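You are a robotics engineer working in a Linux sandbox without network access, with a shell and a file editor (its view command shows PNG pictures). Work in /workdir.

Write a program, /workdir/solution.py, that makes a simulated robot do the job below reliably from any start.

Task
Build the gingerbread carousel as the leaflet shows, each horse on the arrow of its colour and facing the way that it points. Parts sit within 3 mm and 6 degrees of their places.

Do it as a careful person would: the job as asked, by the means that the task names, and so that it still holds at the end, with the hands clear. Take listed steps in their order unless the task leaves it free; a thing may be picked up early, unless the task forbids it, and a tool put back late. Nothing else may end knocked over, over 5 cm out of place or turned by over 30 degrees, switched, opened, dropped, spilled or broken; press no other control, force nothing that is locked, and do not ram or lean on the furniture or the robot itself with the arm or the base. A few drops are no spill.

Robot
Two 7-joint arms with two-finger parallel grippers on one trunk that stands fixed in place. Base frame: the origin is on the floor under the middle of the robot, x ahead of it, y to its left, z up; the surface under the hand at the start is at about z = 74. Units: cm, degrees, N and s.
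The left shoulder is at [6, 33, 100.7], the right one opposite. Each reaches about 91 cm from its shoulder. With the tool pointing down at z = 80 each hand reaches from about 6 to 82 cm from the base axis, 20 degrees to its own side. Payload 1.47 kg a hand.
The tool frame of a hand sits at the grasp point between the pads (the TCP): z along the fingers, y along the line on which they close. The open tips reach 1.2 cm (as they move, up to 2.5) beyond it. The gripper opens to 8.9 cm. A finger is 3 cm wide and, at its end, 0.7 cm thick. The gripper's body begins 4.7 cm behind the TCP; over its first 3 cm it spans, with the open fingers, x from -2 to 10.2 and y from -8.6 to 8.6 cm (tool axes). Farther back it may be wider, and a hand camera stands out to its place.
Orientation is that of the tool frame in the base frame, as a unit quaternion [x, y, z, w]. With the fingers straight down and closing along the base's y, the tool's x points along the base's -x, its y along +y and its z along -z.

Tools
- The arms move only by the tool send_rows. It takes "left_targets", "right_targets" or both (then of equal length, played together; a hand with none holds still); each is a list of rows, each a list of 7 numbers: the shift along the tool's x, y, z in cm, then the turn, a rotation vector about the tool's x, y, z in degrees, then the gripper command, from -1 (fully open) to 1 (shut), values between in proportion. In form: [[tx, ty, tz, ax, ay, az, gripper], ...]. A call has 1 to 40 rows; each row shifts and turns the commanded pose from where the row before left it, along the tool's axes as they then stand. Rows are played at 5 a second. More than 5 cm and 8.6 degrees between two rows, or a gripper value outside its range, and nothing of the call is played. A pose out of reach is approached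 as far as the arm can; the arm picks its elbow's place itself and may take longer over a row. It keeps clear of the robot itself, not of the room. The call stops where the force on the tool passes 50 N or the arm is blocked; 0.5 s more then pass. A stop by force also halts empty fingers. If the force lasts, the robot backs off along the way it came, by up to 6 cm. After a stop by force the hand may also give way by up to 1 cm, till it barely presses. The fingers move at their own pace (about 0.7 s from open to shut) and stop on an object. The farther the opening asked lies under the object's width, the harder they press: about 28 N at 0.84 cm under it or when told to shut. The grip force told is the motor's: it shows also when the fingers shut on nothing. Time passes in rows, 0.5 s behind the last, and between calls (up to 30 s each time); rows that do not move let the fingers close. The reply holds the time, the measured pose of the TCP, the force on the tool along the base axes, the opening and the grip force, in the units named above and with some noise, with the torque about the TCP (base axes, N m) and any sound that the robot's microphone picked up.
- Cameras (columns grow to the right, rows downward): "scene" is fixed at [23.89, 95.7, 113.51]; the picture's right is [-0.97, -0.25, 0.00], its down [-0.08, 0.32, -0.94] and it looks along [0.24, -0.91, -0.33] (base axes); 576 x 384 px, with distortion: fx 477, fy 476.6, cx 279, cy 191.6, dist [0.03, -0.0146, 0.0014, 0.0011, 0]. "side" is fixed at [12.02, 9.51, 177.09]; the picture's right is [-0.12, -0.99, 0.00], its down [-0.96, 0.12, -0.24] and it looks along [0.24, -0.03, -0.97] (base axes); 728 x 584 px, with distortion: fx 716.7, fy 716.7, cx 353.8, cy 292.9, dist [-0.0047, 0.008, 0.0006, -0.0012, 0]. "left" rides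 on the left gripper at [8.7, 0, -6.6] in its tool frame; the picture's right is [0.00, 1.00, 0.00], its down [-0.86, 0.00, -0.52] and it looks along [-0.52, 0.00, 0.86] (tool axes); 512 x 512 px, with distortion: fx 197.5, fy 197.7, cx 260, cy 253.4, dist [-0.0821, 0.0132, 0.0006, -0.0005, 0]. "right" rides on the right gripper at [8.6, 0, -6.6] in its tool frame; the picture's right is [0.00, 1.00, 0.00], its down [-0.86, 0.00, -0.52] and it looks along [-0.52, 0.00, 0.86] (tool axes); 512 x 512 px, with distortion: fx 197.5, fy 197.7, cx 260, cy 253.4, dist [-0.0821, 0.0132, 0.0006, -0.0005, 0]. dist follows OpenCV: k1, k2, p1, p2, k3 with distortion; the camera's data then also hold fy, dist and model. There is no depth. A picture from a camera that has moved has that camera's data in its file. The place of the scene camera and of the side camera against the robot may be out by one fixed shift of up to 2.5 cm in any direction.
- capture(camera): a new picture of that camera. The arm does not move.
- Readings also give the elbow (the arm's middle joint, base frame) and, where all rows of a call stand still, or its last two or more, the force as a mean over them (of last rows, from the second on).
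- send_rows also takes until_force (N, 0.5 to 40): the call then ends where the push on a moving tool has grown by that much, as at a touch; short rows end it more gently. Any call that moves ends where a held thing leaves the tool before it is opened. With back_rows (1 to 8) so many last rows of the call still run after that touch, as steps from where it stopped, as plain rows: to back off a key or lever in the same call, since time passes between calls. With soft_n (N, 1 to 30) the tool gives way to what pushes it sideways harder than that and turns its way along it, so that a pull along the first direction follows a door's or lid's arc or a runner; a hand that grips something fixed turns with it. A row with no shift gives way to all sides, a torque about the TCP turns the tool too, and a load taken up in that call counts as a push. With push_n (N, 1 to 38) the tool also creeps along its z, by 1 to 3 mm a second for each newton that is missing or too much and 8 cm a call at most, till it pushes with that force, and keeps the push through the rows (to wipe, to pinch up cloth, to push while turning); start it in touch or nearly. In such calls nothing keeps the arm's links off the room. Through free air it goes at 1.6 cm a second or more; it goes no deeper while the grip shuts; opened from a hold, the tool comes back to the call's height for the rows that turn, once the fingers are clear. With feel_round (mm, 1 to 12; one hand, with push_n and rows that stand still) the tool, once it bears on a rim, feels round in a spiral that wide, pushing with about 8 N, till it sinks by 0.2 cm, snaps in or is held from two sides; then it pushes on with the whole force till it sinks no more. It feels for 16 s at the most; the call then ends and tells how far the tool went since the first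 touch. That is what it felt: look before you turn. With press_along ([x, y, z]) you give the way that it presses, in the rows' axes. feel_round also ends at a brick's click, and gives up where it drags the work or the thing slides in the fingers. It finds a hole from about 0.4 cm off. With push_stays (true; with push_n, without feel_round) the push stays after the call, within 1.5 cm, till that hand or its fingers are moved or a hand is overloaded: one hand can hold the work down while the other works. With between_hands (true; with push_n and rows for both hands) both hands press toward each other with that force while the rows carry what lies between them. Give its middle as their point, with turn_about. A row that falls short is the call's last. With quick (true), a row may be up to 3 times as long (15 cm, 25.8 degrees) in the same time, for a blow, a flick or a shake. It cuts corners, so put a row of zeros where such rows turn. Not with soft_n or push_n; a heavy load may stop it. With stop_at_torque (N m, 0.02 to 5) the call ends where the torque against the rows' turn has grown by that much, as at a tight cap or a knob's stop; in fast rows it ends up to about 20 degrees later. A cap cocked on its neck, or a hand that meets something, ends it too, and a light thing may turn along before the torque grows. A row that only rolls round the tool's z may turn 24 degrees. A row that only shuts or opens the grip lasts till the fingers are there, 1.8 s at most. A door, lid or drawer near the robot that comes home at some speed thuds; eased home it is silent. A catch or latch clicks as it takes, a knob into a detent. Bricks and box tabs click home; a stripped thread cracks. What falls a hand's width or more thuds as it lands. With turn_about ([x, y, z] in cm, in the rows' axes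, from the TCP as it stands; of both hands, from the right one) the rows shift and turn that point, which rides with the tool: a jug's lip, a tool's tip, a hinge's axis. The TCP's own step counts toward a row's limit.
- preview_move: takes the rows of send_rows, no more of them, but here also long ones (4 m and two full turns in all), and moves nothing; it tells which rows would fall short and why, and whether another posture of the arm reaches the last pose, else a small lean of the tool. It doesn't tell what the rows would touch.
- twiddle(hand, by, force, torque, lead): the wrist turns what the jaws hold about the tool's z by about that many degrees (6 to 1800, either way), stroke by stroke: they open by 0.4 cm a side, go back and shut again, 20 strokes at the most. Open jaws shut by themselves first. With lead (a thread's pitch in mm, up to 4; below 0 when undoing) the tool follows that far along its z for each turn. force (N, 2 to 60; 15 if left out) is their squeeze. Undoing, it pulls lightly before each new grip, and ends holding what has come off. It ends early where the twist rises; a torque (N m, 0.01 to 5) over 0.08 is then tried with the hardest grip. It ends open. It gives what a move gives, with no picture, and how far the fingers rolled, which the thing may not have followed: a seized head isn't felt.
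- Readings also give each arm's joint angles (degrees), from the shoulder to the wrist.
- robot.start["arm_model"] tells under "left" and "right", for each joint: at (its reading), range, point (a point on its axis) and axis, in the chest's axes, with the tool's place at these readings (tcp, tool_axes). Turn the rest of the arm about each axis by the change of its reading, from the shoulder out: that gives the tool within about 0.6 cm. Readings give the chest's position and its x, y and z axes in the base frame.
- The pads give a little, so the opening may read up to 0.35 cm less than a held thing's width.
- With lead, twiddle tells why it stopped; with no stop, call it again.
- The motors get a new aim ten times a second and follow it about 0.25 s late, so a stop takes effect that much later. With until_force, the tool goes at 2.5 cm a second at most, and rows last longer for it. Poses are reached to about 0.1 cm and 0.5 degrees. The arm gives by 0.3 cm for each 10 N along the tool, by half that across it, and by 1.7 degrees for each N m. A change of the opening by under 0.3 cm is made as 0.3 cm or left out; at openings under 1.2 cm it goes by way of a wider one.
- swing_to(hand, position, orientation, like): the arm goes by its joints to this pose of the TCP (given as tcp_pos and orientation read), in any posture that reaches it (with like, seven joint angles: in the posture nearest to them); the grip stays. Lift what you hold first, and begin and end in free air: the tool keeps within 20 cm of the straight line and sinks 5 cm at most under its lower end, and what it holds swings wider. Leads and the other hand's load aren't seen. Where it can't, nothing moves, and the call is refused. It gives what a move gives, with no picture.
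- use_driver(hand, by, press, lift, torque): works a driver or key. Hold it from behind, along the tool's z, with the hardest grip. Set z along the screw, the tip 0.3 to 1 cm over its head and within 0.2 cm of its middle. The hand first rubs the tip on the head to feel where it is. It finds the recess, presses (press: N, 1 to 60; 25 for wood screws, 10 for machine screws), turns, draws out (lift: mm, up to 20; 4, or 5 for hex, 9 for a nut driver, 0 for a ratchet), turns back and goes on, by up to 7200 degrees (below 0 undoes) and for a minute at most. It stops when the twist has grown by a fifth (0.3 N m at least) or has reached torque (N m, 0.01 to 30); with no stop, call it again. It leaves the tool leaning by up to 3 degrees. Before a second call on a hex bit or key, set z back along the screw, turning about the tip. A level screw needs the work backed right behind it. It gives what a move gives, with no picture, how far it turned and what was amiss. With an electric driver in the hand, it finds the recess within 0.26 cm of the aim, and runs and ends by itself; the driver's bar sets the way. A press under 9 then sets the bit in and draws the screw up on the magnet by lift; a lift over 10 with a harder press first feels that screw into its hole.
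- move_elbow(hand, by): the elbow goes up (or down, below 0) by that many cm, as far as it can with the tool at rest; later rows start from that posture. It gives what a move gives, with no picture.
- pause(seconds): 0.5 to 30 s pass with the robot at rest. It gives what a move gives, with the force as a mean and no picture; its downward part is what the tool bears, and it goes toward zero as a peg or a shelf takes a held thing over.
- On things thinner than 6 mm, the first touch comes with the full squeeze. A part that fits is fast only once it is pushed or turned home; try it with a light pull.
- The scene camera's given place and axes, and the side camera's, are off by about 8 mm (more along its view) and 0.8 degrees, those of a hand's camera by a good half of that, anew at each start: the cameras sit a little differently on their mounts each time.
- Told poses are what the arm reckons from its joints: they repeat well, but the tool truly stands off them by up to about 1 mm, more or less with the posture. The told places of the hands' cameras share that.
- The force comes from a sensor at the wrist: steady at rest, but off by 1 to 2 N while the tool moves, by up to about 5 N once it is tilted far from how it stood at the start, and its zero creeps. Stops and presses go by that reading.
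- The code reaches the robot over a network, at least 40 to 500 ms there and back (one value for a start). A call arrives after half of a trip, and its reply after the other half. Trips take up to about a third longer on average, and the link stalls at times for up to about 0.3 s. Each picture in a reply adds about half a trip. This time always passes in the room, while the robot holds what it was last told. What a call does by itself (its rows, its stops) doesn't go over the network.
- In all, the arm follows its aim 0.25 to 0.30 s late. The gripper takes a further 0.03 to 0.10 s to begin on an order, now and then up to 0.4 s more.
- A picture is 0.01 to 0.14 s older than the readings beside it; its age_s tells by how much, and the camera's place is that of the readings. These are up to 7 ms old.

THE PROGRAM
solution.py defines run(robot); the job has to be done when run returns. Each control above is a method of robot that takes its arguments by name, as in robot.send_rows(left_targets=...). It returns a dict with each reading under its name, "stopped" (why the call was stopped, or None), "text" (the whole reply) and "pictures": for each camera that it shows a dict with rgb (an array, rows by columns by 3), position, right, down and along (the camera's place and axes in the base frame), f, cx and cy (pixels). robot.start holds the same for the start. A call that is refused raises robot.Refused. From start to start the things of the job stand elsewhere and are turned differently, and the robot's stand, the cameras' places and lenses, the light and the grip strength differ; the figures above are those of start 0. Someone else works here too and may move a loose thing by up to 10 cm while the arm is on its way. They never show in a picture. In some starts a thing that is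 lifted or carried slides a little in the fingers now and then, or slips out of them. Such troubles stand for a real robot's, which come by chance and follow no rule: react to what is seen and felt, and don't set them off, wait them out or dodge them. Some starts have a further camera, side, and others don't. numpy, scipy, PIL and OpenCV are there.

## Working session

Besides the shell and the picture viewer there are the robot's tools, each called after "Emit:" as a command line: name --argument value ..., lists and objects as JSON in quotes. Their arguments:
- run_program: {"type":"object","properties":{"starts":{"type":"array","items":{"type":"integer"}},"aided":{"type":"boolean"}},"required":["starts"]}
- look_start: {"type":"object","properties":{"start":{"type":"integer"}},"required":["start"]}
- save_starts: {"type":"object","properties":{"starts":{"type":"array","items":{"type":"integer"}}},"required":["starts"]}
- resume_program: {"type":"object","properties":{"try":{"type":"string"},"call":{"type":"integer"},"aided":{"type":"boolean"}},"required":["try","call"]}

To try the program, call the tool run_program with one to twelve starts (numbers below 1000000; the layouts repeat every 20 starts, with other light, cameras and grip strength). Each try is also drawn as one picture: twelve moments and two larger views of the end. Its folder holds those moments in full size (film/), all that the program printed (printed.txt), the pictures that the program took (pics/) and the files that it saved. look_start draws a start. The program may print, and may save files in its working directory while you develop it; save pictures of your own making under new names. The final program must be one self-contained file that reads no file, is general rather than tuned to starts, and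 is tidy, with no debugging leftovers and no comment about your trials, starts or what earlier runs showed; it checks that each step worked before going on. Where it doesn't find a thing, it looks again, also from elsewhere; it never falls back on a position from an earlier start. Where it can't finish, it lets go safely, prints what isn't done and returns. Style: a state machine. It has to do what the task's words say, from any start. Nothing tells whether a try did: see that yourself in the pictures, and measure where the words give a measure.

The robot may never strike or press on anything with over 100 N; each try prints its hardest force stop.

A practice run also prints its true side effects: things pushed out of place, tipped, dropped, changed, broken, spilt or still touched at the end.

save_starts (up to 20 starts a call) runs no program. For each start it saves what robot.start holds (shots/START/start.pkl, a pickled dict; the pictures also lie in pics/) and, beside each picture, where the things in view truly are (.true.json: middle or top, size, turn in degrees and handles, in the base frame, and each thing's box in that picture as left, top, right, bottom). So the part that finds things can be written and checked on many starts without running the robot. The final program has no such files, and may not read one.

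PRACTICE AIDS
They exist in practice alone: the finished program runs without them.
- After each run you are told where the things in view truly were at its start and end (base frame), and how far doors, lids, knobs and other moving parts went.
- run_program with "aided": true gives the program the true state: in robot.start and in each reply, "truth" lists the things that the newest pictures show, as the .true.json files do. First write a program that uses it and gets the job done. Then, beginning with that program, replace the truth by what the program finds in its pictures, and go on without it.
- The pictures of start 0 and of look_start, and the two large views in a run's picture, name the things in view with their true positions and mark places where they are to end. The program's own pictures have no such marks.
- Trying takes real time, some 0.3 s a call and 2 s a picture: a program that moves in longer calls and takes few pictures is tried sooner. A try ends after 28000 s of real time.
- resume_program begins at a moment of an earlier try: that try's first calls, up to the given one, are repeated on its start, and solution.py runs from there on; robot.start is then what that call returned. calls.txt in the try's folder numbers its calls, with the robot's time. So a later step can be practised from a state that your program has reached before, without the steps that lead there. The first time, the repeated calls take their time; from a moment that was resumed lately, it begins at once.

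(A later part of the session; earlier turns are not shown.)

```bash
cd /workdir && cat src/c_vision.py
```

```text
# ------------------------------------------------------------------------------------ vision

# Hue (middle, half width) and the least and greatest saturation of each colour.
COLOURS = {
    'brown': (22, 8, 0.52, 1.1), 'tan': (35, 6, 0.49, 0.8), 'wafer': (34, 6, 0.25, 0.8), 'yellow': (52, 12, 0.40, 1.1),
    'green': (125, 35, 0.27, 1.1), 'blue': (213, 25, 0.30, 1.1), 'purple': (275, 28, 0.25, 1.1),
    'pink': (333, 20, 0.25, 0.66), 'red': (0, 13, 0.40, 1.1), 'white': (0, 360, -1, 0.25),
}


def ramp(values, width):
    return np.clip(0.5 + values / width, 0, 1)


def colour_cast(rgb):
    """The tint that the camera gives to white, from the palest of the picture's bright places."""
    pixels = cv2.resize(rgb[:300], None, fx=0.25, fy=0.25, interpolation=cv2.INTER_AREA).reshape(-1, 3) + 1
    value = pixels.max(1)
    pixels = pixels[(value >= min(np.percentile(value, 40), 200)) & (value < 255)]
    paleness = pixels.min(1) / pixels.max(1)
    pixels = pixels[paleness >= np.percentile(paleness, 75)]
    return np.median(pixels / pixels.mean(1, keepdims=True), axis=0)


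class View:
    """One picture. mount is the camera's true pose against the one that the robot tells."""

    def __init__(self, picture, mount=np.eye(4), offset=(0, 0, 0), cast=None):
        axes = np.c_[picture['right'], picture['down'], picture['along']]
        self.told = pose(np.add(picture['position'], offset), Rotation.from_matrix(axes))
        self.pose = self.told @ mount
        self.focal = np.array([picture['f'], picture.get('fy', picture['f'])])
        self.middle = np.array([picture['cx'], picture['cy']])
        self.distortion = picture.get('dist', np.zeros(5))
        rgb = np.asarray(picture['rgb'], np.float32)
        self.cast = colour_cast(rgb) if cast is None else cast
        self.rgb = (rgb / self.cast * 215 / np.percentile(rgb.max(2), 88)).astype(np.float32)
        self.masks, self.others, self.open_rows = {}, [], len(self.rgb)

    @property
    def eye(self):
        return self.pose[:3, 3]

    def project(self, points):
        local = (points - self.eye) @ self.pose[:3, :3]
        x, y = np.moveaxis(local[..., :2] / np.maximum(local[..., 2:], 1e-3), -1, 0)
        k1, k2, p1, p2, k3 = self.distortion
        r = np.minimum(x * x + y * y, 5.0)
        gain = 1 + r * (k1 + r * (k2 + r * k3))
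        bent = np.stack([x * gain + 2 * p1 * x * y + p2 * (r + 2 * x * x),
                         y * gain + 2 * p2 * x * y + p1 * (r + 2 * y * y)], -1)
        return bent * self.focal + self.middle

    def shows(self, pixels, margin=4):
        return np.all((pixels > margin) & (pixels < np.array(self.rgb.shape[1::-1]) - 1 - margin), -1)

    def mask(self, colour):
        """How well each pixel has the colour, from 0 to 1."""
        if colour not in self.masks:
            hsv = cv2.cvtColor(cv2.GaussianBlur(self.rgb, (0, 0), 0.6) / 255, cv2.COLOR_RGB2HSV)
            hue, saturation, value = np.moveaxis(hsv, -1, 0)
            if colour == 'dark':
                mask = ramp(0.27 - value, 0.2)
            elif colour == 'striped':
                red, green, blue = np.moveaxis(cv2.GaussianBlur(self.rgb, (0, 0), 1.2) + 25, -1, 0)
                mask = ramp(np.log(red * blue / green ** 2) - 0.06, 0.08) * ramp(red / blue - 1.05, 0.1) * ramp(25 - abs(wrap(hue)), 10)
            elif colour == 'candy':
                mask = np.maximum(self.mask('red'), self.mask('white'))
            else:
                middle, half, least, most = COLOURS[colour]
                mask = (ramp(half - abs(wrap(hue - middle)), 0.5 * half) * ramp(saturation - least, 0.12)
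                        * ramp(most - saturation, 0.12) * ramp(value - (0.25 if colour == 'white' else 0.08), 0.08))
            self.masks[colour] = mask.astype(np.float32)
        return self.masks[colour]

    def match(self, colours, pixels):
        """How well pixels[i] (any shape) have colours[i]; 0.5 where the colour is None."""
        result = np.full(pixels.shape[:-1], 0.5)
        for colour in set(colours) - {None}:
            rows = colours == colour
            result[rows] = sample(self.mask(colour), pixels[rows])
        return result


def sample(image, pixels):
    return map_coordinates(image, [pixels[..., 1], pixels[..., 0]], order=1)


def first_hit(model, eye, rays):
    """For each ray, the index of the first piece of the model that it meets (-1: none), and how far."""
    ranges = np.array([piece.ranges(eye, rays) for piece in model] + [np.full(len(rays), 1e6)])
    index = ranges.argmin(0)
    return np.where(index == len(model), -1, index), ranges.min(0)


class Contour:
    """The edges of a model that a view should show, in the model's frame.

    others lists further (model, pose) pairs that may stand in the way.
    """

    def __init__(self, view, model, T, others=(), spacing=1.5):
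        eye = apply(inverse(T), view.eye)
        self.view, self.pixel = view, np.linalg.norm(eye - model[0].centre) / view.focal[0]
        lines = [(i, *piece.outline(eye, spacing * self.pixel)) for i, piece in enumerate(model) if not piece.mute]
        owner = np.concatenate([np.full(len(points), i) for i, points, _ in lines])
        points, outward = (np.vstack([line[k] for line in lines]) for k in (1, 2))
        colours = np.array([piece.colour for piece in model] + ['none'], object)
        depth = np.linalg.norm(points - eye, axis=1)
        inner, _ = first_hit(model, eye, unit(points - 0.7 * self.pixel * outward - eye))
        keep = (inner == owner) & view.shows(view.project(apply(T, points)))
        probes = unit(points + 0.7 * self.pixel * outward - eye)
        outer, outer_depth = first_hit(model, eye, probes)
        keep &= (colours[outer] != colours[owner]) & (outer_depth > depth - 1.0)
        for other, U in [*others, *view.others]:
            for side in (-2, 2):
                rays = unit(apply(inverse(U) @ T, points + side * self.pixel * outward) - apply(inverse(U), view.eye))
                keep &= first_hit(other, apply(inverse(U), view.eye), rays)[1] > depth - 0.3
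        self.points, self.outward, self.colours = points[keep], outward[keep], colours[owner][keep]

    def contrast(self, poses, margin=1.5):
        """For each pose, the sum over the edges of how much more of their colour lies inside than outside."""
        sides = self.points[:, None] + np.array([-1, 1])[:, None] * margin * self.pixel * self.outward[:, None]
        world = np.einsum('nsj,pij->nspi', sides, poses[:, :3, :3]) + poses[:, :3, 3]
        match = self.view.match(self.colours, self.view.project(world))
        return (match[:, 0] - match[:, 1]).sum(0)

    def seek(self, T, reach):
        """Finds the picture's edge near each point, within reach pixels along the normal."""
        view = self.view
        start = view.project(apply(T, self.points))
        tangent = np.cross(self.outward, unit(self.points - apply(inverse(T), view.eye)))
        along = unit(view.project(apply(T, self.points + 0.01 * tangent)) - start)
        self.normal = along[:, ::-1] * [1, -1]
        self.normal *= np.sign(np.sum(self.normal * (view.project(apply(T, self.points + 0.01 * self.outward)) - start), 1))[:, None]
        offsets = span(reach + 2, 0.25)
        line = start[:, None] + offsets[:, None] * self.normal[:, None]
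        strip = line[:, :, None] + np.array([-0.8, 0, 0.8])[:, None] * along[:, None, None]
        rgb = np.stack([sample(view.rgb[..., c], strip) for c in range(3)], -1)
        across = gaussian_filter1d(rgb.mean(2), 2.4, axis=1, order=1, mode='nearest') * 4
        sideways = gaussian_filter1d(rgb[:, :, 2] - rgb[:, :, 0], 2.4, axis=1, mode='nearest') / 1.6
        strength = np.linalg.norm(across, axis=2)
        match = view.match(self.colours, line)
        merit = (strength - np.linalg.norm(sideways, axis=2))[:, 6:-6]
        merit *= (0.3 + match[:, :-12]) * (1.3 - match[:, 12:]) * np.exp(-0.5 * (offsets[6:-6] / (reach + 0.5)) ** 2)
        before, peak, after = strength[:, 5:-7], strength[:, 6:-6], strength[:, 7:-5]
        merit *= (peak >= before) & (peak >= after)
        best = np.arange(len(merit)), merit.argmax(1)
        a, b, c = before[best], peak[best], after[best]
        offset = offsets[6:-6][best[1]] + 0.25 * np.clip((a - c) / (2 * (a - 2 * b + c) - 1e-9), -1, 1)
        self.found = start + offset[:, None] * self.normal
        self.weight = np.clip(merit[best] / 8, 0, 1) * (b > 3)

    def errors(self, T):
        return np.sum((self.view.project(apply(T, self.points)) - self.found) * self.normal, 1)


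class Fit:
    """A pose of a model, refined till its edges lie on those of the views.

    slack says how far (cm, degrees) the truth may lie from the guess, along and about the axes of
    pivot (the model's own if left out); 0 holds a freedom fixed. support is the share of the
    model's edges that were met.
    """
    NOISE = 0.6

    def __init__(self, views, model, guess, slack, others=(), pivot=None, reaches=(3, 2, 1.5)):
        pivot = guess if pivot is None else pivot
        slack, change, rest = np.asarray(slack, float), np.zeros(6), inverse(pivot) @ guess
        free = np.flatnonzero(slack)
        for reach in reaches:
            contours = [Contour(view, model, pivot @ step(change) @ rest, others) for view in views]
            for contour in contours:
                contour.seek(pivot @ step(change) @ rest, reach)
            weight = np.concatenate([contour.weight for contour in contours])

            def errors(six):
                return np.concatenate([contour.errors(pivot @ step(six) @ rest) for contour in contours])

            for scale in (reach / 2, reach / 3, reach / 4, reach / 4):
                error = errors(change)
                slope = np.array([errors(change + 0.01 * np.eye(6)[k]) - error for k in free]).T / 0.01
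                trust = weight / (1 + (error / scale) ** 2) / self.NOISE ** 2
                self.information = slope.T @ (slope * trust[:, None]) + np.diag(slack[free] ** -2)
                change[free] -= np.linalg.solve(self.information, slope.T @ (trust * error) + change[free] / slack[free] ** 2)
        self.pose, self.change, self.contours, self.count = pivot @ step(change) @ rest, change, contours, len(weight)
        self.support = float(np.sum(np.sqrt(weight) * (abs(errors(change)) < 0.8)) / max(self.count, 12))


def best_pose(views, model, guess, changes, others=(), pivot=None, margin=1.5):
    """Of the changes to guess, the one whose outline best parts the model's colours, and its score (1 at most)."""
    pivot = guess if pivot is None else pivot
    moves = np.tile(np.eye(4), (len(changes), 1, 1))
    moves[:, :3, :3], moves[:, :3, 3] = Rotation.from_rotvec(changes[:, 3:], degrees=True).as_matrix(), changes[:, :3]
    poses = pivot @ moves @ inverse(pivot) @ guess
    contours = [Contour(view, model, guess, others, spacing=2.5) for view in views]
    scores = sum(contour.contrast(poses, margin) for contour in contours)
    return poses[scores.argmax()], float(scores.max() / max(10, sum(len(contour.points) for contour in contours)))


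def level_changes(reach, pitch, yaws=(0,)):
    return lattice(span(reach, pitch), span(reach, pitch), [0], [0], [0], yaws)


GRID_X, GRID_Y = np.arange(12, 80, 0.4), np.arange(-70, 70, 0.4)


def likely_places(views, marks, height, spacing):
    """Places on the table, best first, where the views show a thing's marks.

    A mark is (colour, height over the thing's origin, radius of a ring, share of it in that colour);
    a share below 0 counts against the place.
    """
    total, seen = 0, 0
    for view in views:
        score, inside = 0, True
        for colour, z, radius, share in marks:
            pixels = view.project(lattice(GRID_X, GRID_Y, [height + z])).reshape(len(GRID_X), len(GRID_Y), 2)
            ring = abs(np.hypot(*np.meshgrid(*[span(radius + 0.8, 0.4)] * 2)) - radius) < 0.25 + 0.11 * radius
            score += np.minimum(cv2.filter2D(sample(view.mask(colour), pixels), -1, ring / ring.sum()) / share, 1.5)
            inside &= view.shows(pixels) & (pixels[..., 1] < view.open_rows)
        total, seen = total + inside * np.minimum(score / sum(mark[3] > 0 for mark in marks), 1.2), seen + inside
    score = cv2.GaussianBlur(total / (seen + 0.3), (0, 0), 0.7)
    places = []
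    while score.max() > 0.25 and len(places) < 14:
        i, j = np.unravel_index(score.argmax(), score.shape)
        places.append(np.array([GRID_X[i], GRID_Y[j], height]))
        score[np.hypot(GRID_X[:, None] - GRID_X[i], GRID_Y - GRID_Y[j]) < spacing] = 0
    return places


def arrow_ring(view, place):
    """How far (cm) the arrows round a place are from an even ring, the base's pose, and their colours in order.

    The base's x axis runs through the first hole after the green arrow.
    """
    ground = lattice(span(10, 0.2), span(10, 0.2), [0])
    ground = place + ground[np.linalg.norm(ground, axis=1) < 10]
    weights = np.array([sample(view.mask(colour), view.project(ground)) > 0.7 for colour in ARROW_COLOURS])
    if weights.sum(1).min() < 40:
        return np.inf, None, None
    spots = np.array([np.median(ground[weight], axis=0) for weight in weights])
    centre = spots.mean(0)
    angles = np.degrees(np.arctan2(*(spots - centre).T[1::-1]))
    order = np.argsort((angles - angles[ARROW_COLOURS.index('green')] - 1) % 360)
    offsets = angles[order] - 72 * np.arange(5) - 40
    base = upright(centre, offsets[0] + wrap(offsets - offsets[0]).mean())
    misses = [np.linalg.norm(apply(base @ slot, (0.45, 0, 0)) - spot) for slot, spot in zip(SLOTS, spots[order])]
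    return np.mean(misses), base, [ARROW_COLOURS[k] for k in order]


def calibrate(views, base):
    """The camera's mount and the base's pose that explain where each view sees the base.

    Each view comes with the base's pose as fitted in that view alone.
    """
    def errors(x):
        mount, T = step(x[:6]), upright(x[6:9], x[9])
        rows = [x[:6] / [0.5, 0.5, 0.5, 0.5, 0.5, 0.5]]
        for view, fit in views:
            seen = view.told @ mount @ inverse(view.pose) @ fit.pose
            spread = np.linalg.inv(fit.information) + np.diag([0.03] * 3 + [0.06] * 3) ** 2
            rows.append(np.linalg.solve(np.linalg.cholesky(spread), unstep(inverse(seen) @ T)))
        return np.concatenate(rows)

    result = least_squares(errors, np.r_[np.zeros(6), base[:3, 3], yaw_of(base)], loss='soft_l1', f_scale=2.0)
    return step(result.x[:6]), upright(result.x[6:9], result.x[9]), np.sqrt(np.mean(result.fun[6:] ** 2))
```

```bash
cd /workdir && cat src/d_motion.py src/e_job.py
```

```text
# ------------------------------------------------------------------------------------ motion

def joint_chain(model, angles):
    """The elbow's place and the tool's pose, in the chest's frame, at these joint angles."""
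    axes = unit(np.array(model['axis'], float))
    turns = Rotation.from_rotvec(axes * (np.asarray(angles) - model['at'])[:, None], degrees=True).as_matrix()
    R, shift, joints = np.eye(3), np.zeros(3), []
    for point, joint_turn in zip(np.array(model['point'], float), turns):
        joints.append(R @ point + shift)
        shift, R = shift + R @ (point - joint_turn @ point), R @ joint_turn
    return joints[3], R @ model['tcp'] + shift, R @ np.array(model['tool_axes']).T


class Arm:
    """One arm with its gripper and camera. readings is shared by both arms."""

    def __init__(self, robot, side, readings):
        self.robot, self.side, self.readings = robot, side, readings
        self.sign = 1 if side == 'left' else -1
        self.model = robot.start['arm_model'][side]
        self.chest = np.array(readings['chest position'], float)
        self.shoulder = pose(self.chest + self.model['point'][1])
        self.mount, self.offset, self.cast = np.eye(4), np.zeros(3), None
        self.aim = self.tool
        self.asked = FULL_OPENING

    @property
    def tool(self):
        return pose(self.readings[self.side + '_tcp_pos'] + self.offset, Rotation.from_quat(self.readings[self.side + '_orientation']))

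    @property
    def opening(self):
        return self.readings[self.side + '_opening']

    @property
    def squeeze(self):
        return self.readings[self.side + '_grip_force']

    @property
    def force(self):
        return np.array(self.readings[self.side + '_force'])

    def heading(self, T):
        offset = T[:2, 3] - self.shoulder[:2, 3]
        return np.degrees(np.arctan2(offset[1], offset[0]))

    def note(self, reply):
        """Keeps a reply's readings. True if its move ran to the end."""
        self.readings.update(reply)
        miss = unstep(inverse(self.aim) @ self.tool)
        if reply['stopped'] or np.linalg.norm(miss[:3]) > 0.6 or np.linalg.norm(miss[3:]) > 2.5:
            self.aim = self.tool
            return False
        return True

    def posture(self, goal):
        """Joint angles for the pose, with the elbow up and no farther out than the shoulder."""
        heading = self.heading(goal)
        usual = np.array([-self.sign * heading, 0, 0, 115, 0, 65, -self.sign * np.clip(wrap(heading - yaw_of(goal)), -165, 165)])
        low, high = np.array(self.model['range'], float).T + [[3], [-3]]
        low[0], high[0] = -85, 85

        def errors(angles):
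            elbow, place, axes = joint_chain(self.model, angles)
            twist = Rotation.from_matrix(goal[:3, :3].T @ axes).as_rotvec()
            outward = max(0, self.sign * (elbow[1] - self.model['point'][1][1]) + 3) if self.side == 'right' else 0
            return np.r_[place + self.chest - goal[:3, 3], 30 * twist, 0.002 * (angles - usual)[[0, 2]], 0.15 * outward]

        return least_squares(errors, np.clip(usual, low + 1, high - 1), bounds=(low, high)).x

    def swing(self, goal):
        """Goes by the joints through free air."""
        reply = self.robot.swing_to(hand=self.side, position=(goal[:3, 3] - self.offset).tolist(), like=self.posture(goal).tolist(),
                                    orientation=Rotation.from_matrix(goal[:3, :3]).as_quat().tolist())
        self.aim = goal
        return self.note(reply)

    def move(self, *legs, **guards):
        """Goes along straight lines; each leg is a (pose, cm per row) pair. True if nothing stopped it."""
        rows = []
        for goal, pace in legs:
            start = self.aim
            shift, twist = goal[:3, 3] - start[:3, 3], unstep(inverse(start) @ goal)[3:]
            count = int(np.ceil(max(np.linalg.norm(shift) / pace, np.linalg.norm(twist) / 8, 1)))
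            for k in range(count):
                axes = (start @ step(np.r_[0, 0, 0, twist * k / count]))[:3, :3]
                rows.append([*(axes.T @ shift / count), *(twist / count), 1 - 2 * self.asked / FULL_OPENING])
            self.aim = goal
        for first in range(0, len(rows), 40):
            reply = self.robot.send_rows(**{self.side + '_targets': np.array(rows[first:first + 40]).tolist()}, **guards)
            if reply['stopped']:
                break
        return self.note(reply)

    def grip(self, opening):
        self.asked = min(opening, FULL_OPENING)
        return self.move((self.aim, 1))

    def look(self):
        view = View(self.robot.capture(camera=self.side)['pictures'][self.side], self.mount, self.offset, self.cast)
        view.others, view.open_rows = [(hand_model(self.opening), self.tool)], 0.6 * len(view.rgb)
        return view

    def lower(self, goal, pace, force):
        """Goes to goal under a force guard. True if it got there, False if it was stopped twice at one height."""
        height = None
        while not self.move((goal, pace), until_force=force):
            if self.tool[2, 3] < goal[2, 3] + 0.12:
                break
            if height is not None and height - self.tool[2, 3] < 0.15:
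                return False
            height = self.tool[2, 3]
        return True


FULL_OPENING = 8.9


# ----------------------------------------------------------------------------------- the job

BASE_HEIGHT = 78.4      # first guess at the base's top; the calibration measures it
BOARD = -3.0            # the board's top, from the base's top


class Kind:
    """What is known of one kind of part. Heights count from its origin, which is at its bottom."""

    def __init__(self, name, model, marks, waits, racked, hold, openings, sinks, symmetry=0, plain=None):
        self.name, self.model, self.marks, self.plain = name, model, marks, plain or model
        self.waits = waits              # height of its origin at the start, from the base's top
        self.racked = racked            # how deep it stands in its rack
        self.hold = hold                # height of the TCP in the grip
        self.clear, self.width, self.pinch = openings   # on the way down, on the part, and as asked for the grip
        self.sinks = sinks              # how far it goes down from the first touch of its seat
        self.symmetry = symmetry        # the turn that leaves it the same; 0 if it is round
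        self.points = np.vstack([piece.points for piece in model])
        self.height = self.points[:, 2].max()
        self.radius = np.hypot(*self.points[:, :2].T).max()
        self.flat = symmetry >= 180
        self.standing_slack = (0.3, 0.3, 0.02, 0, 0, 3 if symmetry else 0)


def horse_kind(colour):
    return Kind(colour + ' horse', horse_model(colour), [(colour, 4.2, 0, 0.8), (colour, 4.6, 0.8, 0.3)],
                -2.4, 1.0, 5.5, (2.0, 0.89, 0.70), 1.6, 360)


KINDS = {
    'column': Kind('column', COLUMN, [('wafer', z, 0.8, 0.9) for z in (1, 3, 5, 7)] + [('tan', 9.6, 0.8, 0.9), ('wafer', 0, 3, -0.3)],
                   BOARD, 0, 8.8, (5.0, 3.6, 3.45), 1.6, plain=PLAIN_COLUMN),
    'stick': Kind('stick', STICK, [('striped', z, radius, share) for z in range(3, 12) for radius, share in ((0, 0.9), (1.6, -1))],
                  -1.6, 1.6, 10.0, (2.2, 1.0, 0.74), 1.6, plain=PLAIN_STICK),
    'roof': Kind('roof', ROOF, [('brown', 0.8, 4.5, 0.8), ('brown', 0.8, 7, 0.8), ('white', 0, 11.5, 0.8)],
                 BOARD, 0, 3.45, (5.4, 4.0, 3.5), 2.0, 72, PLAIN_ROOF),
    'gumdrop': Kind('gumdrop', GUMDROP, [('green', 0.8, 0.4, 0.9), ('green', 1.6, 0, 0.9)], BOARD, 0, 2.85, (3.5, 2.23, 2.08), 1.2),
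    'cone': Kind('cone', CONE, [('tan', 1, 1.6, 0.9), ('tan', 3, 0.8, 0.9), ('tan', 5, 0, 0.9)], BOARD, 0, 2.75, (6.5, 5.21, 5.08), 1.6),
    'star': Kind('star', STAR, [('yellow', 3.6, 0, 0.9), ('yellow', 3.9, 0.5, 0.6)], -1.6, 1.7, 5.5, (2.0, 0.8, 0.63), 1.6, 180),
}
BASE_MARKS = [(colour, 0, 6.4, 0.05) for colour in ARROW_COLOURS] + [('brown', 0, 3.4, 0.8)]


class Part:
    """One part. seat is its place in the base's frame; pose is where it was last seen (None: unknown)."""

    def __init__(self, kind, seat):
        self.kind, self.seat, self.pose, self.placed, self.tries = kind, seat, None, False, 0


def rack_shape(kind, T):
    """The top of the rack round a part that waits at T, as a list of (model, pose) pairs."""
    return [([Solid(None, disc(2.2, -0.5, kind.racked, sides=8))], T)] if kind.racked else []


def hand_clearance(tool, opening, points):
    """The least gap between points and the room that the hand sweeps as it comes down to this pose."""
    tip, half = finger_reach(opening), opening / 2
    blocks = [(-1.55, 1.55, half + 0.75, tip), (-1, 1, half + 1.5, tip - 0.8), (-1.4, 1.4, half + 3.3, tip - 4.2),
              (-1.4, 1.4, 5.8 + 0.32 * opening, tip - 5.3), (-3, 3.5, 5.9, -4.7), (-6, 6, 6, -7.3), (3, 10.6, 2.6, -5.8)]
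    x, y, z = apply(inverse(tool), points).T
    return min(np.max([back - x, x - front, abs(y) - side, z - low], axis=0).min(initial=9) for back, front, side, low in blocks)


class Job:
    """The state machine: each state is a method that returns the next one."""

    def __init__(self, robot):
        self.robot, readings = robot, dict(robot.start)
        self.arms = [Arm(robot, 'right', readings), Arm(robot, 'left', readings)]
        self.arm = self.part = self.grasp = self.base = None
        self.parts, self.parked = [], set()

    def run(self):
        state = self.find_base
        while state:
            state = state()

    # ---- what is where

    def shapes(self, but=None):
        """Everything of known place but one part, as (model, pose) pairs."""
        shapes = [(self.base_model[:1], self.base)]
        for part in self.parts:
            if part.pose is not None:
                shapes += [(part.kind.model, part.pose)] * (part is not but) + rack_shape(part.kind, part.pose) * (not part.placed)
        return shapes

    def obstacles(self, but=None):
        return np.vstack([apply(self.base, disc(10.8, BOARD, -2.5) + disc(9.5, -1, 0))]
                         + [apply(part.pose, part.kind.points) for part in self.parts if part.pose is not None and part is not but])

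    def free_height(self):
        """The TCP's height from which an empty hand may swing anywhere."""
        return max(self.obstacles()[:, 2].max(), self.base[2, 3] + 10) + 7.5

    def park(self, arm):
        if arm not in self.parked:
            self.rise(arm)
            y = arm.sign * max(28 if arm.side == 'right' else 45, arm.sign * self.base[1, 3] + 42)
            arm.swing(pointing_down((35, y, self.base[2, 3] + 30), 0))
            self.parked.add(arm)

    def use(self, arm):
        """Gives the room over the table to one arm."""
        self.park(self.arms[1 - self.arms.index(arm)])
        self.parked.discard(arm)
        self.arm = arm

    def rise(self, arm):
        if arm.aim[2, 3] < self.free_height() - 0.5:
            arm.move((raised(arm.aim, self.free_height() - arm.aim[2, 3]), 3))

    def travel(self, goal):
        """Takes the empty hand to goal's place and turn, at a height clear of everything."""
        self.rise(self.arm)
        return self.arm.swing(raised(goal, max(0, self.free_height() - goal[2, 3])))

    def recognise(self, views, kind, place):
        """The best pose of a standing part of this kind near a place, and how sure it is (1 at most)."""
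        best, rack = (None, -1), rack_shape(kind, pose(place))
        for yaw in np.arange(0, kind.symmetry or 1, 15 if kind.flat else 6):
            found = best_pose(views, kind.plain, upright(place, yaw), level_changes(0.9, 0.3), rack, margin=2)
            best = max(best, found, key=lambda entry: entry[1])
        if best[1] < 0.3:
            return best[0], 0
        fit = Fit(views, kind.model, best[0], kind.standing_slack, rack)
        return fit.pose, best[1] * fit.support

    def refine(self, views, part, reach=0.6):
        """Measures a standing part near where it was seen. None if it isn't there."""
        kind, others = part.kind, self.shapes(but=part)
        T, _ = best_pose(views, kind.plain, part.pose, level_changes(reach, 0.15, span(6, 3) if kind.symmetry else [0]), others)
        fit = Fit(views, kind.model, T, kind.standing_slack, others)
        return fit.pose if fit.support > 0.4 else None

    def spot(self, views):
        """Gives every part of unknown place the best place at which the views show one of its kind."""
        wanted = [part for part in self.parts if part.pose is None]
        for kind in sorted(dict.fromkeys(part.kind for part in wanted), key=lambda kind: -kind.radius):
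            found = []
            for place in likely_places(views, kind.marks, self.base[2, 3] + kind.waits, max(2.2, kind.radius)):
                near = sorted((view for view in views if view.shows(view.project(place), 25)),
                              key=lambda view: np.linalg.norm(view.eye - place))[:3]
                if near and self.is_vacant(pose(place)):
                    found.append(self.recognise(near, kind, place))
            found = [T for T, sureness in sorted(found, key=lambda entry: -entry[1]) if sureness > 0.2]
            found = [T for k, T in enumerate(found) if self.is_vacant(T) and all(apart(T, U) > 1.5 for U in found[:k])]
            parts = [part for part in wanted if part.kind is kind]
            for part, T in zip(parts, sorted(found[:len(parts)], key=lambda T: apart(T, self.base))):
                part.pose = T

    def is_vacant(self, T):
        taken = [(self.base, 10.5)] + [(part.pose, 10 if part.kind is KINDS['roof'] else 1.6) for part in self.parts if part.pose is not None]
        return all(apart(T, U) > radius for U, radius in taken)

    # ---- getting ready

    def find_base(self):
        views = [View(picture) for picture in self.robot.start['pictures'].values()]
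        for place in likely_places(views, BASE_MARKS, BASE_HEIGHT, 8)[:3]:
            misfit, base, colours = min((arrow_ring(view, place) for view in views), key=lambda entry: entry[0])
            if misfit < 0.8:
                self.base = base
                self.base_model = base_model(colours)
                self.list_parts(colours)
                return self.calibrate_cameras
        return self.give_up

    def list_parts(self, colours):
        """The parts in the leaflet's order."""
        seats = [(horse_kind(colour), raised(slot, -1.6)) for colour, slot in zip(colours, SLOTS)]
        seats += [(KINDS['column'], pose((0, 0, -1.6)))] + [(KINDS['stick'], raised(HOLES[k], -1.6)) for k in (1, 2, 0, 3, 4)]
        seats += [(KINDS['roof'], pose((0, 0, 8.0)))] + [(KINDS['gumdrop'], raised(hole, 8.8)) for hole in HOLES]
        seats += [(KINDS['cone'], pose((0, 0, 8.8))), (KINDS['star'], upright((0, 0, 12.94), 90))]
        self.parts = [Part(kind, seat) for kind, seat in seats]

    def calibrate_cameras(self):
        """Each hand camera sees the base from six sides, which shows how it sits on its mount."""
        overview = []
        for arm in self.arms:
            self.use(arm)
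            inward = unit((arm.shoulder[:3, 3] - self.base[:3, 3]) * [1, 1, 0])
            fits = []
            for yaw, pitch, roll, back, height in ((120, 0, 0, 6, 26.6), (50, 0, 25, 6, 26.6), (0, -12, 0, 12, 29.6),
                                                   (-50, 0, -25, 6, 26.6), (-110, 0, 0, 8, 25.6), (-160, 25, 0, 0, 26.6)):
                tool = pointing_down((0, 0, 0), arm.heading(self.base) + arm.sign * yaw, pitch, -arm.sign * roll)
                sight = apply(tool, (-0.25, 0, 0.97))
                self.travel(shifted(tool, self.base[:3, 3] + sight * height / sight[2] - apply(tool, CAMERA) + back * inward))
                view = arm.look()
                T, _ = best_pose([view], self.base_model, self.base, level_changes(3, 0.25, span(3, 3)), margin=2)
                fit = Fit([view], self.base_model, T, (1, 1, 1, 2, 2, 2), reaches=(4, 3, 2, 1.5))
                if fit.support > 0.6:
                    fits.append((view, fit))
            arm.mount, base, misfit = calibrate(fits, self.base)
            if arm is self.arms[0]:
                self.base = base
            arm.cast = np.median([view.cast for view, _ in fits], axis=0)
            arm.offset = self.base[:3, 3] - base[:3, 3]
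            arm.aim = shifted(arm.aim, arm.offset)
            overview += self.overview(0)
        self.spot(overview)
        return self.choose

    def overview(self, turn_of_hand):
        """Two pictures of the working arm's side of the table."""
        views = []
        for ahead, aside in ((-13, 18), (-1, 30)):
            self.travel(pointing_down(self.base[:3, 3] + (ahead, self.arm.sign * aside, 24), turn_of_hand))
            views.append(self.arm.look())
        return views

    # ---- one part

    def choose(self):
        """Takes the next part, the arm for it, and the hand's turn at both ends."""
        self.part = part = next((part for part in self.parts if not part.placed), None)
        if part is None:
            return self.finish
        if part.pose is None:
            return self.search
        part.tries += 1
        if part.tries > 5:
            return self.give_up
        kind, seat, points = part.kind, self.base @ part.seat, self.obstacles(but=part)

        def cost(arm, T, yaw):
            tool = pointing_down(T[:3, 3] + (0, 0, kind.hold), yaw)
            twist, reach = abs(wrap(yaw - arm.heading(T))), apart(T, arm.shoulder)
            return (20 * max(0, 1.0 - hand_clearance(tool, kind.clear, points)) + twist / 300 + max(0, twist - 150) / 4
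                    + max(0, reach - 62) / 3 + max(0, 24 - reach) / 3 + reach / 100)

        plans = []
        for arm in self.arms:
            picks = yaw_of(part.pose) + np.arange(0, 360, 180 if kind.flat else 72 if kind.symmetry else 15)
            pick_costs = [cost(arm, part.pose, yaw) for yaw in picks]
            if kind.symmetry:
                plans += [(price + cost(arm, seat, yaw + turned), arm, yaw, yaw + turned) for price, yaw in zip(pick_costs, picks)
                          for turned in yaw_of(seat) - yaw_of(part.pose) + np.arange(0, 360, kind.symmetry)]
            else:
                plans += [(min(pick_costs) + cost(arm, seat, yaw), arm, picks[np.argmin(pick_costs)], yaw) for yaw in picks]
        _, arm, self.pick_yaw, self.place_yaw = min(plans, key=lambda plan: plan[0] + 0.3 * (plan[1] is not self.arm))
        self.use(arm)
        return self.inspect_posts if kind is KINDS['roof'] else self.approach

    def search(self):
        """Looks for the part from several places."""
        for turn_of_hand in (0, 90, -90):
            for arm in sorted(self.arms, key=lambda arm: arm is not self.arm):
                self.use(arm)
                self.spot(self.overview(turn_of_hand))
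                if self.part.pose is not None:
                    return self.choose
        return self.give_up

    def inspect_posts(self):
        """The roof hides its seat, so the arm that will carry it measures the base and the sticks first."""
        views = []
        for aside in (-7, 7):
            self.travel(pointing_down(self.base[:3, 3] + (0, 0, 20), self.place_yaw) @ pose((-8.7, aside, 0)))
            views.append(self.arm.look())
        self.base = self.fit_base(views).pose
        for part in self.parts:
            if part.placed and part.kind is KINDS['stick']:
                part.pose = Fit(views, STICK, self.base @ part.seat, (0.04, 0.04, 0.03, 2, 2, 0), self.shapes(but=part)).pose
        return self.approach

    def fit_base(self, views):
        return Fit(views, self.base_model, self.base, (0.3, 0.3, 0.04, 0, 0, 0.5), self.shapes()[1:])

    def approach(self):
        """Measures the part from above and once more from just over it."""
        arm, part, kind = self.arm, self.part, self.part.kind
        self.travel(pointing_down(part.pose[:3, 3], self.pick_yaw))
        arm.asked = kind.clear
        for height in (kind.height + 3.8, None):
            seen = self.refine([arm.look()], part)
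            if seen is None:
                part.pose = None
                return self.choose
            self.pick_yaw += wrap(yaw_of(seen) - yaw_of(part.pose))
            part.pose = seen
            if height:
                arm.move((pointing_down(seen[:3, 3] + (0, 0, height), self.pick_yaw), 2.5))
        return self.take

    def take(self):
        arm, part, kind = self.arm, self.part, self.part.kind
        goal = pointing_down(part.pose[:3, 3] + (0, 0, kind.hold), self.pick_yaw)
        arm.move((raised(goal, kind.height + 3.1 - kind.hold), 0.5))
        if not arm.lower(goal, 0.5, 4):
            self.rise(arm)
            return self.choose
        arm.grip(kind.pinch)
        if not self.holds():
            arm.grip(kind.clear)
            self.rise(arm)
            return self.choose
        self.grasp = inverse(arm.tool) @ part.pose
        self.grasp[1, 3] = 0
        part.pose = None
        return self.carry

    def holds(self):
        kind = self.part.kind
        return self.arm.squeeze > 0.8 and kind.pinch - 0.1 < self.arm.opening < kind.width + 0.25

    def carry(self):
        """Lifts the part and takes it over its seat, just clear of what stands on the way."""
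        arm, kind = self.arm, self.part.kind
        start, goal = arm.aim, pointing_down((0, 0, 0), self.place_yaw)
        entry = raised(self.base @ self.part.seat, kind.sinks)
        goal = shifted(goal, entry[:3, 3] - (goal @ self.grasp)[:3, 3])
        points, way = self.obstacles(), goal[:2, 3] - start[:2, 3]
        along = np.clip((points[:, :2] - start[:2, 3]) @ way / (way @ way), 0, 1)
        aside = np.linalg.norm(points[:, :2] - start[:2, 3] - along[:, None] * way, axis=1)
        height = max(points[aside < kind.radius + 3.5, 2].max(initial=0) + kind.hold + 1.5, points[aside < 13, 2].max(initial=0) - 2,
                     goal[2, 3] + 3, start[2, 3] + kind.racked + 2)
        first, last = (arm.heading(T) + wrap(yaw_of(T) - arm.heading(T)) for T in (start, goal))
        stations = [pointing_down((*(start[:2, 3] + share * way), height), first + share * (last - first)) for share in (0, 0.5, 1)]
        arm.move((raised(start, kind.racked + 0.4), 0.5), *[(station, 2.5) for station in stations])
        if not self.holds():
            return self.lost
        arm.lower(raised(goal, 3), 0.5, 3)
        self.probes = 0
        return self.line_up

    def seat_in(self, view):
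        """Where the part's origin is to end, as this view shows it."""
        part, kind = self.part, self.part.kind
        held = [(kind.model, self.arm.tool @ self.grasp)]
        if kind is KINDS['roof']:
            return self.base @ part.seat
        if part.seat[2, 3] < 0:
            view.others += held
            self.base = self.fit_base([view]).pose
            return self.base @ part.seat
        name = {'gumdrop': 'stick', 'cone': 'roof', 'star': 'cone'}[kind.name]
        host = min((other for other in self.parts if other.kind.name == name), key=lambda other: apart(other.seat, part.seat))
        slack = (0.03, 0.03, 0.02, 1.5, 1.5, 0) if name == 'stick' else (0.2, 0.2, 0.03, 0, 0, 0.5 * (name == 'roof'))
        host.pose = Fit([view], host.kind.model, host.pose, slack, self.shapes(but=host) + held).pose
        top = apply(host.pose, (0, 0, host.kind.height))
        return upright((*top[:2], (self.base @ part.seat)[2, 3]), yaw_of(self.base @ part.seat))

    def line_up(self):
        """Measures the held part and its seat in one picture and works out the tool's pose at the first touch."""
        arm, kind = self.arm, self.part.kind
        view, tool = arm.look(), arm.tool
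        pads = tool @ pose((0, 0, 1.2))
        slack = (0.08, 0.05, 0.03, 0.4, 0.6, 0.6 if kind.symmetry else 0)
        fit = Fit([view], kind.model, tool @ self.grasp, slack, pivot=pads)
        self.grasp = inverse(tool) @ fit.pose
        self.seat = seat = self.seat_in(view)
        held = fit.pose
        turned = (yaw_of(seat) - yaw_of(held) + kind.symmetry / 2) % kind.symmetry - kind.symmetry / 2 if kind.symmetry else 0
        change = upright(seat[:3, 3] + (0, 0, kind.sinks), turned) @ pose(-held[:3, 3])
        self.entry = change @ arm.aim
        return self.insert

    def miss(self):
        """Where the held part's origin is, from the middle of its seat's mouth."""
        return (self.arm.tool @ self.grasp)[:3, 3] - self.seat[:3, 3] - (0, 0, self.part.kind.sinks)

    def insert(self):
        """Lowers the part into its seat; where it lands on the rim, it tries the places around."""
        arm, kind = self.arm, self.part.kind
        ring = [(0, 0)] + [(radius * np.cos(a), radius * np.sin(a)) for radius, count in ((0.13, 6), (0.26, 12))
                           for a in np.arange(count) * 2 * np.pi / count]
        arm.move((raised(self.entry, 1.6), 0.6), (raised(self.entry, 0.9), 0.35))
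        for offset in ring:
            goal = shifted(arm.aim, np.r_[offset, 0] - self.miss())
            arm.move((raised(goal, 0.5), 0.2), (raised(goal, -kind.sinks - 0.1), 0.15), until_force=2.5)
            depth = -self.miss()[2]
            if depth > 0.45 * kind.sinks:
                if depth < kind.sinks - 0.2:
                    arm.move((raised(goal, -kind.sinks - 0.1), 0.15), until_force=4)
                return self.release
            arm.move((raised(arm.aim, depth + 0.9), 0.35))
        return self.give_up

    def release(self):
        arm, part = self.arm, self.part
        arm.grip(part.kind.clear)
        arm.move((raised(arm.aim, part.kind.height - part.kind.hold + 4), 1.2))
        part.pose, part.placed = self.seat, True
        return self.check

    def check(self):
        part = self.part
        fit = Fit([self.arm.look()], part.kind.model, part.pose, (0.06, 0.06, 0.2, 1.5, 1.5, 2 if part.kind.symmetry else 0), self.shapes(but=part))
        return self.choose

    def lost(self):
        self.arm.grip(self.part.kind.clear)
        return self.choose

    def finish(self):
        for arm in self.arms:
            self.park(arm)

    def give_up(self):
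        print('Not done:', ', '.join(part.kind.name for part in self.parts if not part.placed))


CAMERA = (8.7, 0, -6.6)


def run(robot):
    Job(robot).run()
```

```bash
cd /workdir && cat dev.py devrun.py lib.py shape.py; ls runs runs/010_start0 | head -60
```

```text
import pickle, time
np.set_printoptions(precision=3,suppress=True,linewidth=220)
class Logged:
    def __init__(s,r): s.r=r; s.start=r.start; s.Refused=r.Refused; s.log=[]; s.last=r.start; s.tag=''; s.n=0; s.t0=time.time(); s.lines=[]
    def __getattr__(s,name):
        def call(**kw):
            s.n+=1
            out=getattr(s.r,name)(**kw)
            if name=='capture':
                p=dict(out['pictures'][kw['camera']]); p.update(tag=s.tag,cam=kw['camera'],n=s.n,read={k:v for k,v in s.last.items() if k not in('pictures','arm_model')}); s.log.append(p)
            elif 't' in out:
                s.last=out; h=kw.get('hand') or ('left' if 'left_targets' in kw else 'right')
                extra={k:v for k,v in kw.items() if k in('until_force','push_n','soft_n','feel_round')}
                s.lines.append(f"#{s.n} t{out['t']:.1f} [{s.tag}] {name} {h} {len(kw.get(h+'_targets',[]))} {extra or ''} {out[h+'_tcp_pos']} F{out[h+'_force']} o{out[h+'_opening']} g{out[h+'_grip_force']} {out['stopped'] or ''} {[l for l in out['text'].split(chr(10)) if 'heard' in l or 'felt' in l] or ''}")
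            return out
        return call
    def say(s,*a): s.lines.append('   '+' '.join(map(str,a)))
    def dump(s):
        pickle.dump(s.log,open('log.pkl','wb')); open('trace.txt','w').write('\n'.join(s.lines)+'\n')
import traceback
def run(robot):
    r=Logged(robot); job=Job(r)
    init=Fit.__init__; bp=best_pose; fits=[]
    names={id(k.model):n for n,k in KINDS.items()}
    def fit(s,views,model,guess,slack,*a,**k):
        init(s,views,model,guess,slack,*a,**k)
        r.say('fit',names.get(id(model),'base' if len(model)==22 else 'horse'),f'sup {s.support:.2f} n {s.count}',s.change,'at',s.pose[:3,3],f'yaw {yaw_of(s.pose):.1f}')
        if r.log: r.log[-1].setdefault('fits',[]).append(dict(name=names.get(id(model),'base' if len(model)==22 else 'horse'),pose=s.pose,guess=guess,sup=s.support,uv=s.contours[-1].view.project(apply(s.pose,s.contours[-1].points)),w=s.contours[-1].weight,e=s.contours[-1].errors(s.pose)))
    Fit.__init__=fit
    states=[]
    try:
        state=job.find_base
        while state:
            r.tag=state.__name__+(' '+job.part.kind.name if job.part else ''); t=time.process_time()
            states.append((r.n,r.tag)); nxt=state()
            extra=''
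            if state.__name__=='insert': extra=f'miss {job.miss()}'
            if state.__name__=='choose' and job.part is not None and hasattr(job,'pick_yaw'): extra=f'{job.part.kind.name} {job.arm.side} {job.pick_yaw:.0f} {job.place_yaw:.0f}'
            if state.__name__ in('calibrate_cameras','search'): extra=str([(p.kind.name,None if p.pose is None else ((inverse(job.base)@p.pose)[:2,3].round(1).tolist(),round(yaw_of(p.pose)))) for p in job.parts if not p.placed])+str([(unstep(a.mount),a.offset) for a in job.arms])
            r.lines.append(f'== {r.tag} -> {nxt and nxt.__name__} cpu {time.process_time()-t:.1f} {extra}')
            if r.log: r.log[-1].setdefault('ctx',dict(mounts={a.side:(a.mount,a.offset) for a in job.arms},base=job.base,grasp=job.grasp,parts=[(p.kind.name,p.pose,p.placed) for p in job.parts]))
            state=nxt
    except BaseException:
        r.lines.append(traceback.format_exc()); raise
    finally:
        r.dump(); print('real',round(time.time()-r.t0),'s')
import glob,pickle,sys,time
for _f in sorted(glob.glob('/workdir/src/*.py')): exec(compile(open(_f).read(),_f,'exec'))
from util import save,up,grid,load,truth
np.set_printoptions(precision=3,suppress=True,linewidth=200)
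def log(r): return pickle.load(open(f'/workdir/runs/{r}/log.pkl','rb'))
def show(fit,k=4,i=0,pad=14,size=None):
    c=fit.contours[i]; uv=c.view.project(apply(fit.pose,c.points))
    if not len(uv): return np.zeros((10,10,3),np.uint8)
    lo=np.maximum(uv.min(0)-pad,0).astype(int); hi=(uv.max(0)+pad).astype(int)
    if size: k=size/(hi-lo).max()
    im=up(c.view.rgb[lo[1]:hi[1],lo[0]:hi[0]].astype(np.uint8),k)
    e=c.errors(fit.pose)
    for p,w,ee in zip(uv,c.weight,e):
        q=((p-lo+.5)*k-.5)
        cv2.circle(im,(int(round(q[0])),int(round(q[1]))),1,(0,255,0) if w>.2 and abs(ee)<.7 else (0,0,255) if w<=.2 else (255,0,255),-1)
    return im
def flat(view,T,w,h,res):
    u=(np.arange(int(w/res))-int(w/res)//2)*res; v=(np.arange(int(h/res))-int(h/res)//2)*res
    P=apply(T,np.stack(np.broadcast_arrays(u[None,:],-v[:,None],0*u[None,:]),-1))
    uv=view.project(P).astype(np.float32)
    return cv2.remap(view.rgb,uv[...,0],uv[...,1],cv2.INTER_CUBIC).clip(0,255).astype(np.uint8)
from lib import *
cal=pickle.load(open('cal8.pkl','rb'))
L8=log('008_start0');L3=log('003_start0');L4=log('004_start0');L5=log('005_start0');L2=log('002_start0')
def V(p,s=0): return View(p,cal[s,p['cam']][0])
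def line(a,b,w,z0,z1):
    a,b=np.array(a),np.array(b); n=unit((b-a)[::-1]*[1,-1])*w/2
    return [(*(p+s*n),z) for p in(a,b) for s in(-1,1) for z in(z0,z1)]
def pol(r,a): return r*np.cos(np.radians(a)),r*np.sin(np.radians(a))
def roof(x):
    R,t,rc,rm,w,hz,hr,hh,hole,s0,s1,ih=x
    m=[Solid('brown',disc(R,0,t,sides=72)),Solid('brown',disc(hr,t,hz)),Solid(None,disc(hh,hz,hz+.002))]
    m+=[Solid(None,disc(hole,t,t+.002,h[:2,3],20)) for h in HOLES]
    m+=[Solid('white',line(pol(s0,a),pol(s1,a),w,t,t+ih)) for a in range(0,360,72)]
    m+=[Solid('white',line(pol(rc,a),pol(rm,a+d),w,t,t+ih)) for a in range(0,360,18) for d in(-9,9)]
    return m
def column(x):
    r,H,z0,dz,w,rr,pr,p1,p2,ch=x
    zs=[z0+dz*k for k in range(5)]
    m=[Solid('tan',lathe([(r-ch,0),(r,ch),(r,zs[0]-w/2)]))]
    for a,b in zip(zs,zs[1:]+[H+w/2]): m+=[Solid('white',disc(rr,a-w/2,a+w/2)),Solid('tan',disc(r,a+w/2,b-w/2))]
    return m+[Solid('tan',lathe([(pr,H),(pr,p1),(.3,p2)],sides=16))]
def cone(x):
    r,z1,r2,z2,r3,H,h=x
    return [Solid('tan',lathe([(r,0),(r,z1),(r2,z2),(r3,H)])),Solid('dark',disc(h,H,H+.002,sides=12))]
def stick(x):
    r,H,ch=x
    return [Solid('candy',lathe([(r,1.7),(r,H-ch),(r-ch,H)],sides=24))]
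def tune(name,make,x,views,at,h='left',slack=(.3,.3,0,0,0,0),steps=(.12,.06,.03,.015),fixed=()):
    B=cal[0,h][1]; T=B@pose(at); x=np.array(x,float)
    def cost(x,fits):
        tot=0;n=0;m=make(x)
        for v,f in zip(views,fits):
            c=Contour(v,m,f.pose); c.seek(f.pose,2); e=c.errors(f.pose); tot+=np.sum(c.weight*np.exp(-e**2/2/.6**2)); n+=len(e)
        return -tot/n
    for st in steps:
        T=Fit(views,make(x),T,slack).pose
        fits=[Fit([v],make(x),T,(.04,.04,.02,0,0,.1*(slack[5]>0)),reaches=(2,1.5)) for v in views]
        c=cost(x,fits)
        for i in range(len(x)):
            if i in fixed: continue
            for sg in(1,-1):
                for _ in range(5):
                    y=x.copy(); y[i]+=sg*st
                    try: cy=cost(y,fits)
                    except Exception: break
                    if cy<c: x,c=y,cy
                    else: break
        print(name,st,round(c,3),x,(inverse(B)@T)[:3,3],[round(f.support,2) for f in fits],flush=True)
    return [show(f,size=380) for f in fits]
if __name__=='__main__':
  if sys.argv[1]=='a':
    ims=tune('cone',cone,[2.6,1.8,2.4,2.5,.7,5.7,.29],[V(p) for p in(L3[19],L3[20],L8[9],L8[14])],(-15.6,26,-3))
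    ims+=tune('col',column,[1.8,9.4,2.5,1.5,.16,1.85,.58,10.3,10.8,.2],[V(p) for p in(L3[21],L5[15],L8[9],L8[13])],(-14.5,16.5,-3))
    ims+=tune('stick',stick,[.48,11.6,.1],[V(p) for p in(L3[31],L3[32],L8[6],L8[1])],(-11.5,-30.8,-1.6),'right')
    save('b',grid(ims,4))
  else:
    ims=tune('roof',roof,[9.6,.8,9.35,9.03,.2,2.4,2,.72,.68,3,6.3,.1],[V(p) for p in L3[15:19]],(.55,29.95,-3),slack=(.3,.3,0,0,0,2),steps=(.08,.04,.02))
    save('c',grid(ims,4))
runs:
002_start0
003_start0
004_start0
005_start0
005_start1
006_start2
007_start3
007_start4
007_start5
008_start0
008_start1
008_start19
008_start3
009_start7
010_start0
011_start0
012_start0
013_start0

runs/010_start0:
calls.txt
film
film.png
log.pkl
pics
printed.txt
solution.py
trace.txt
```

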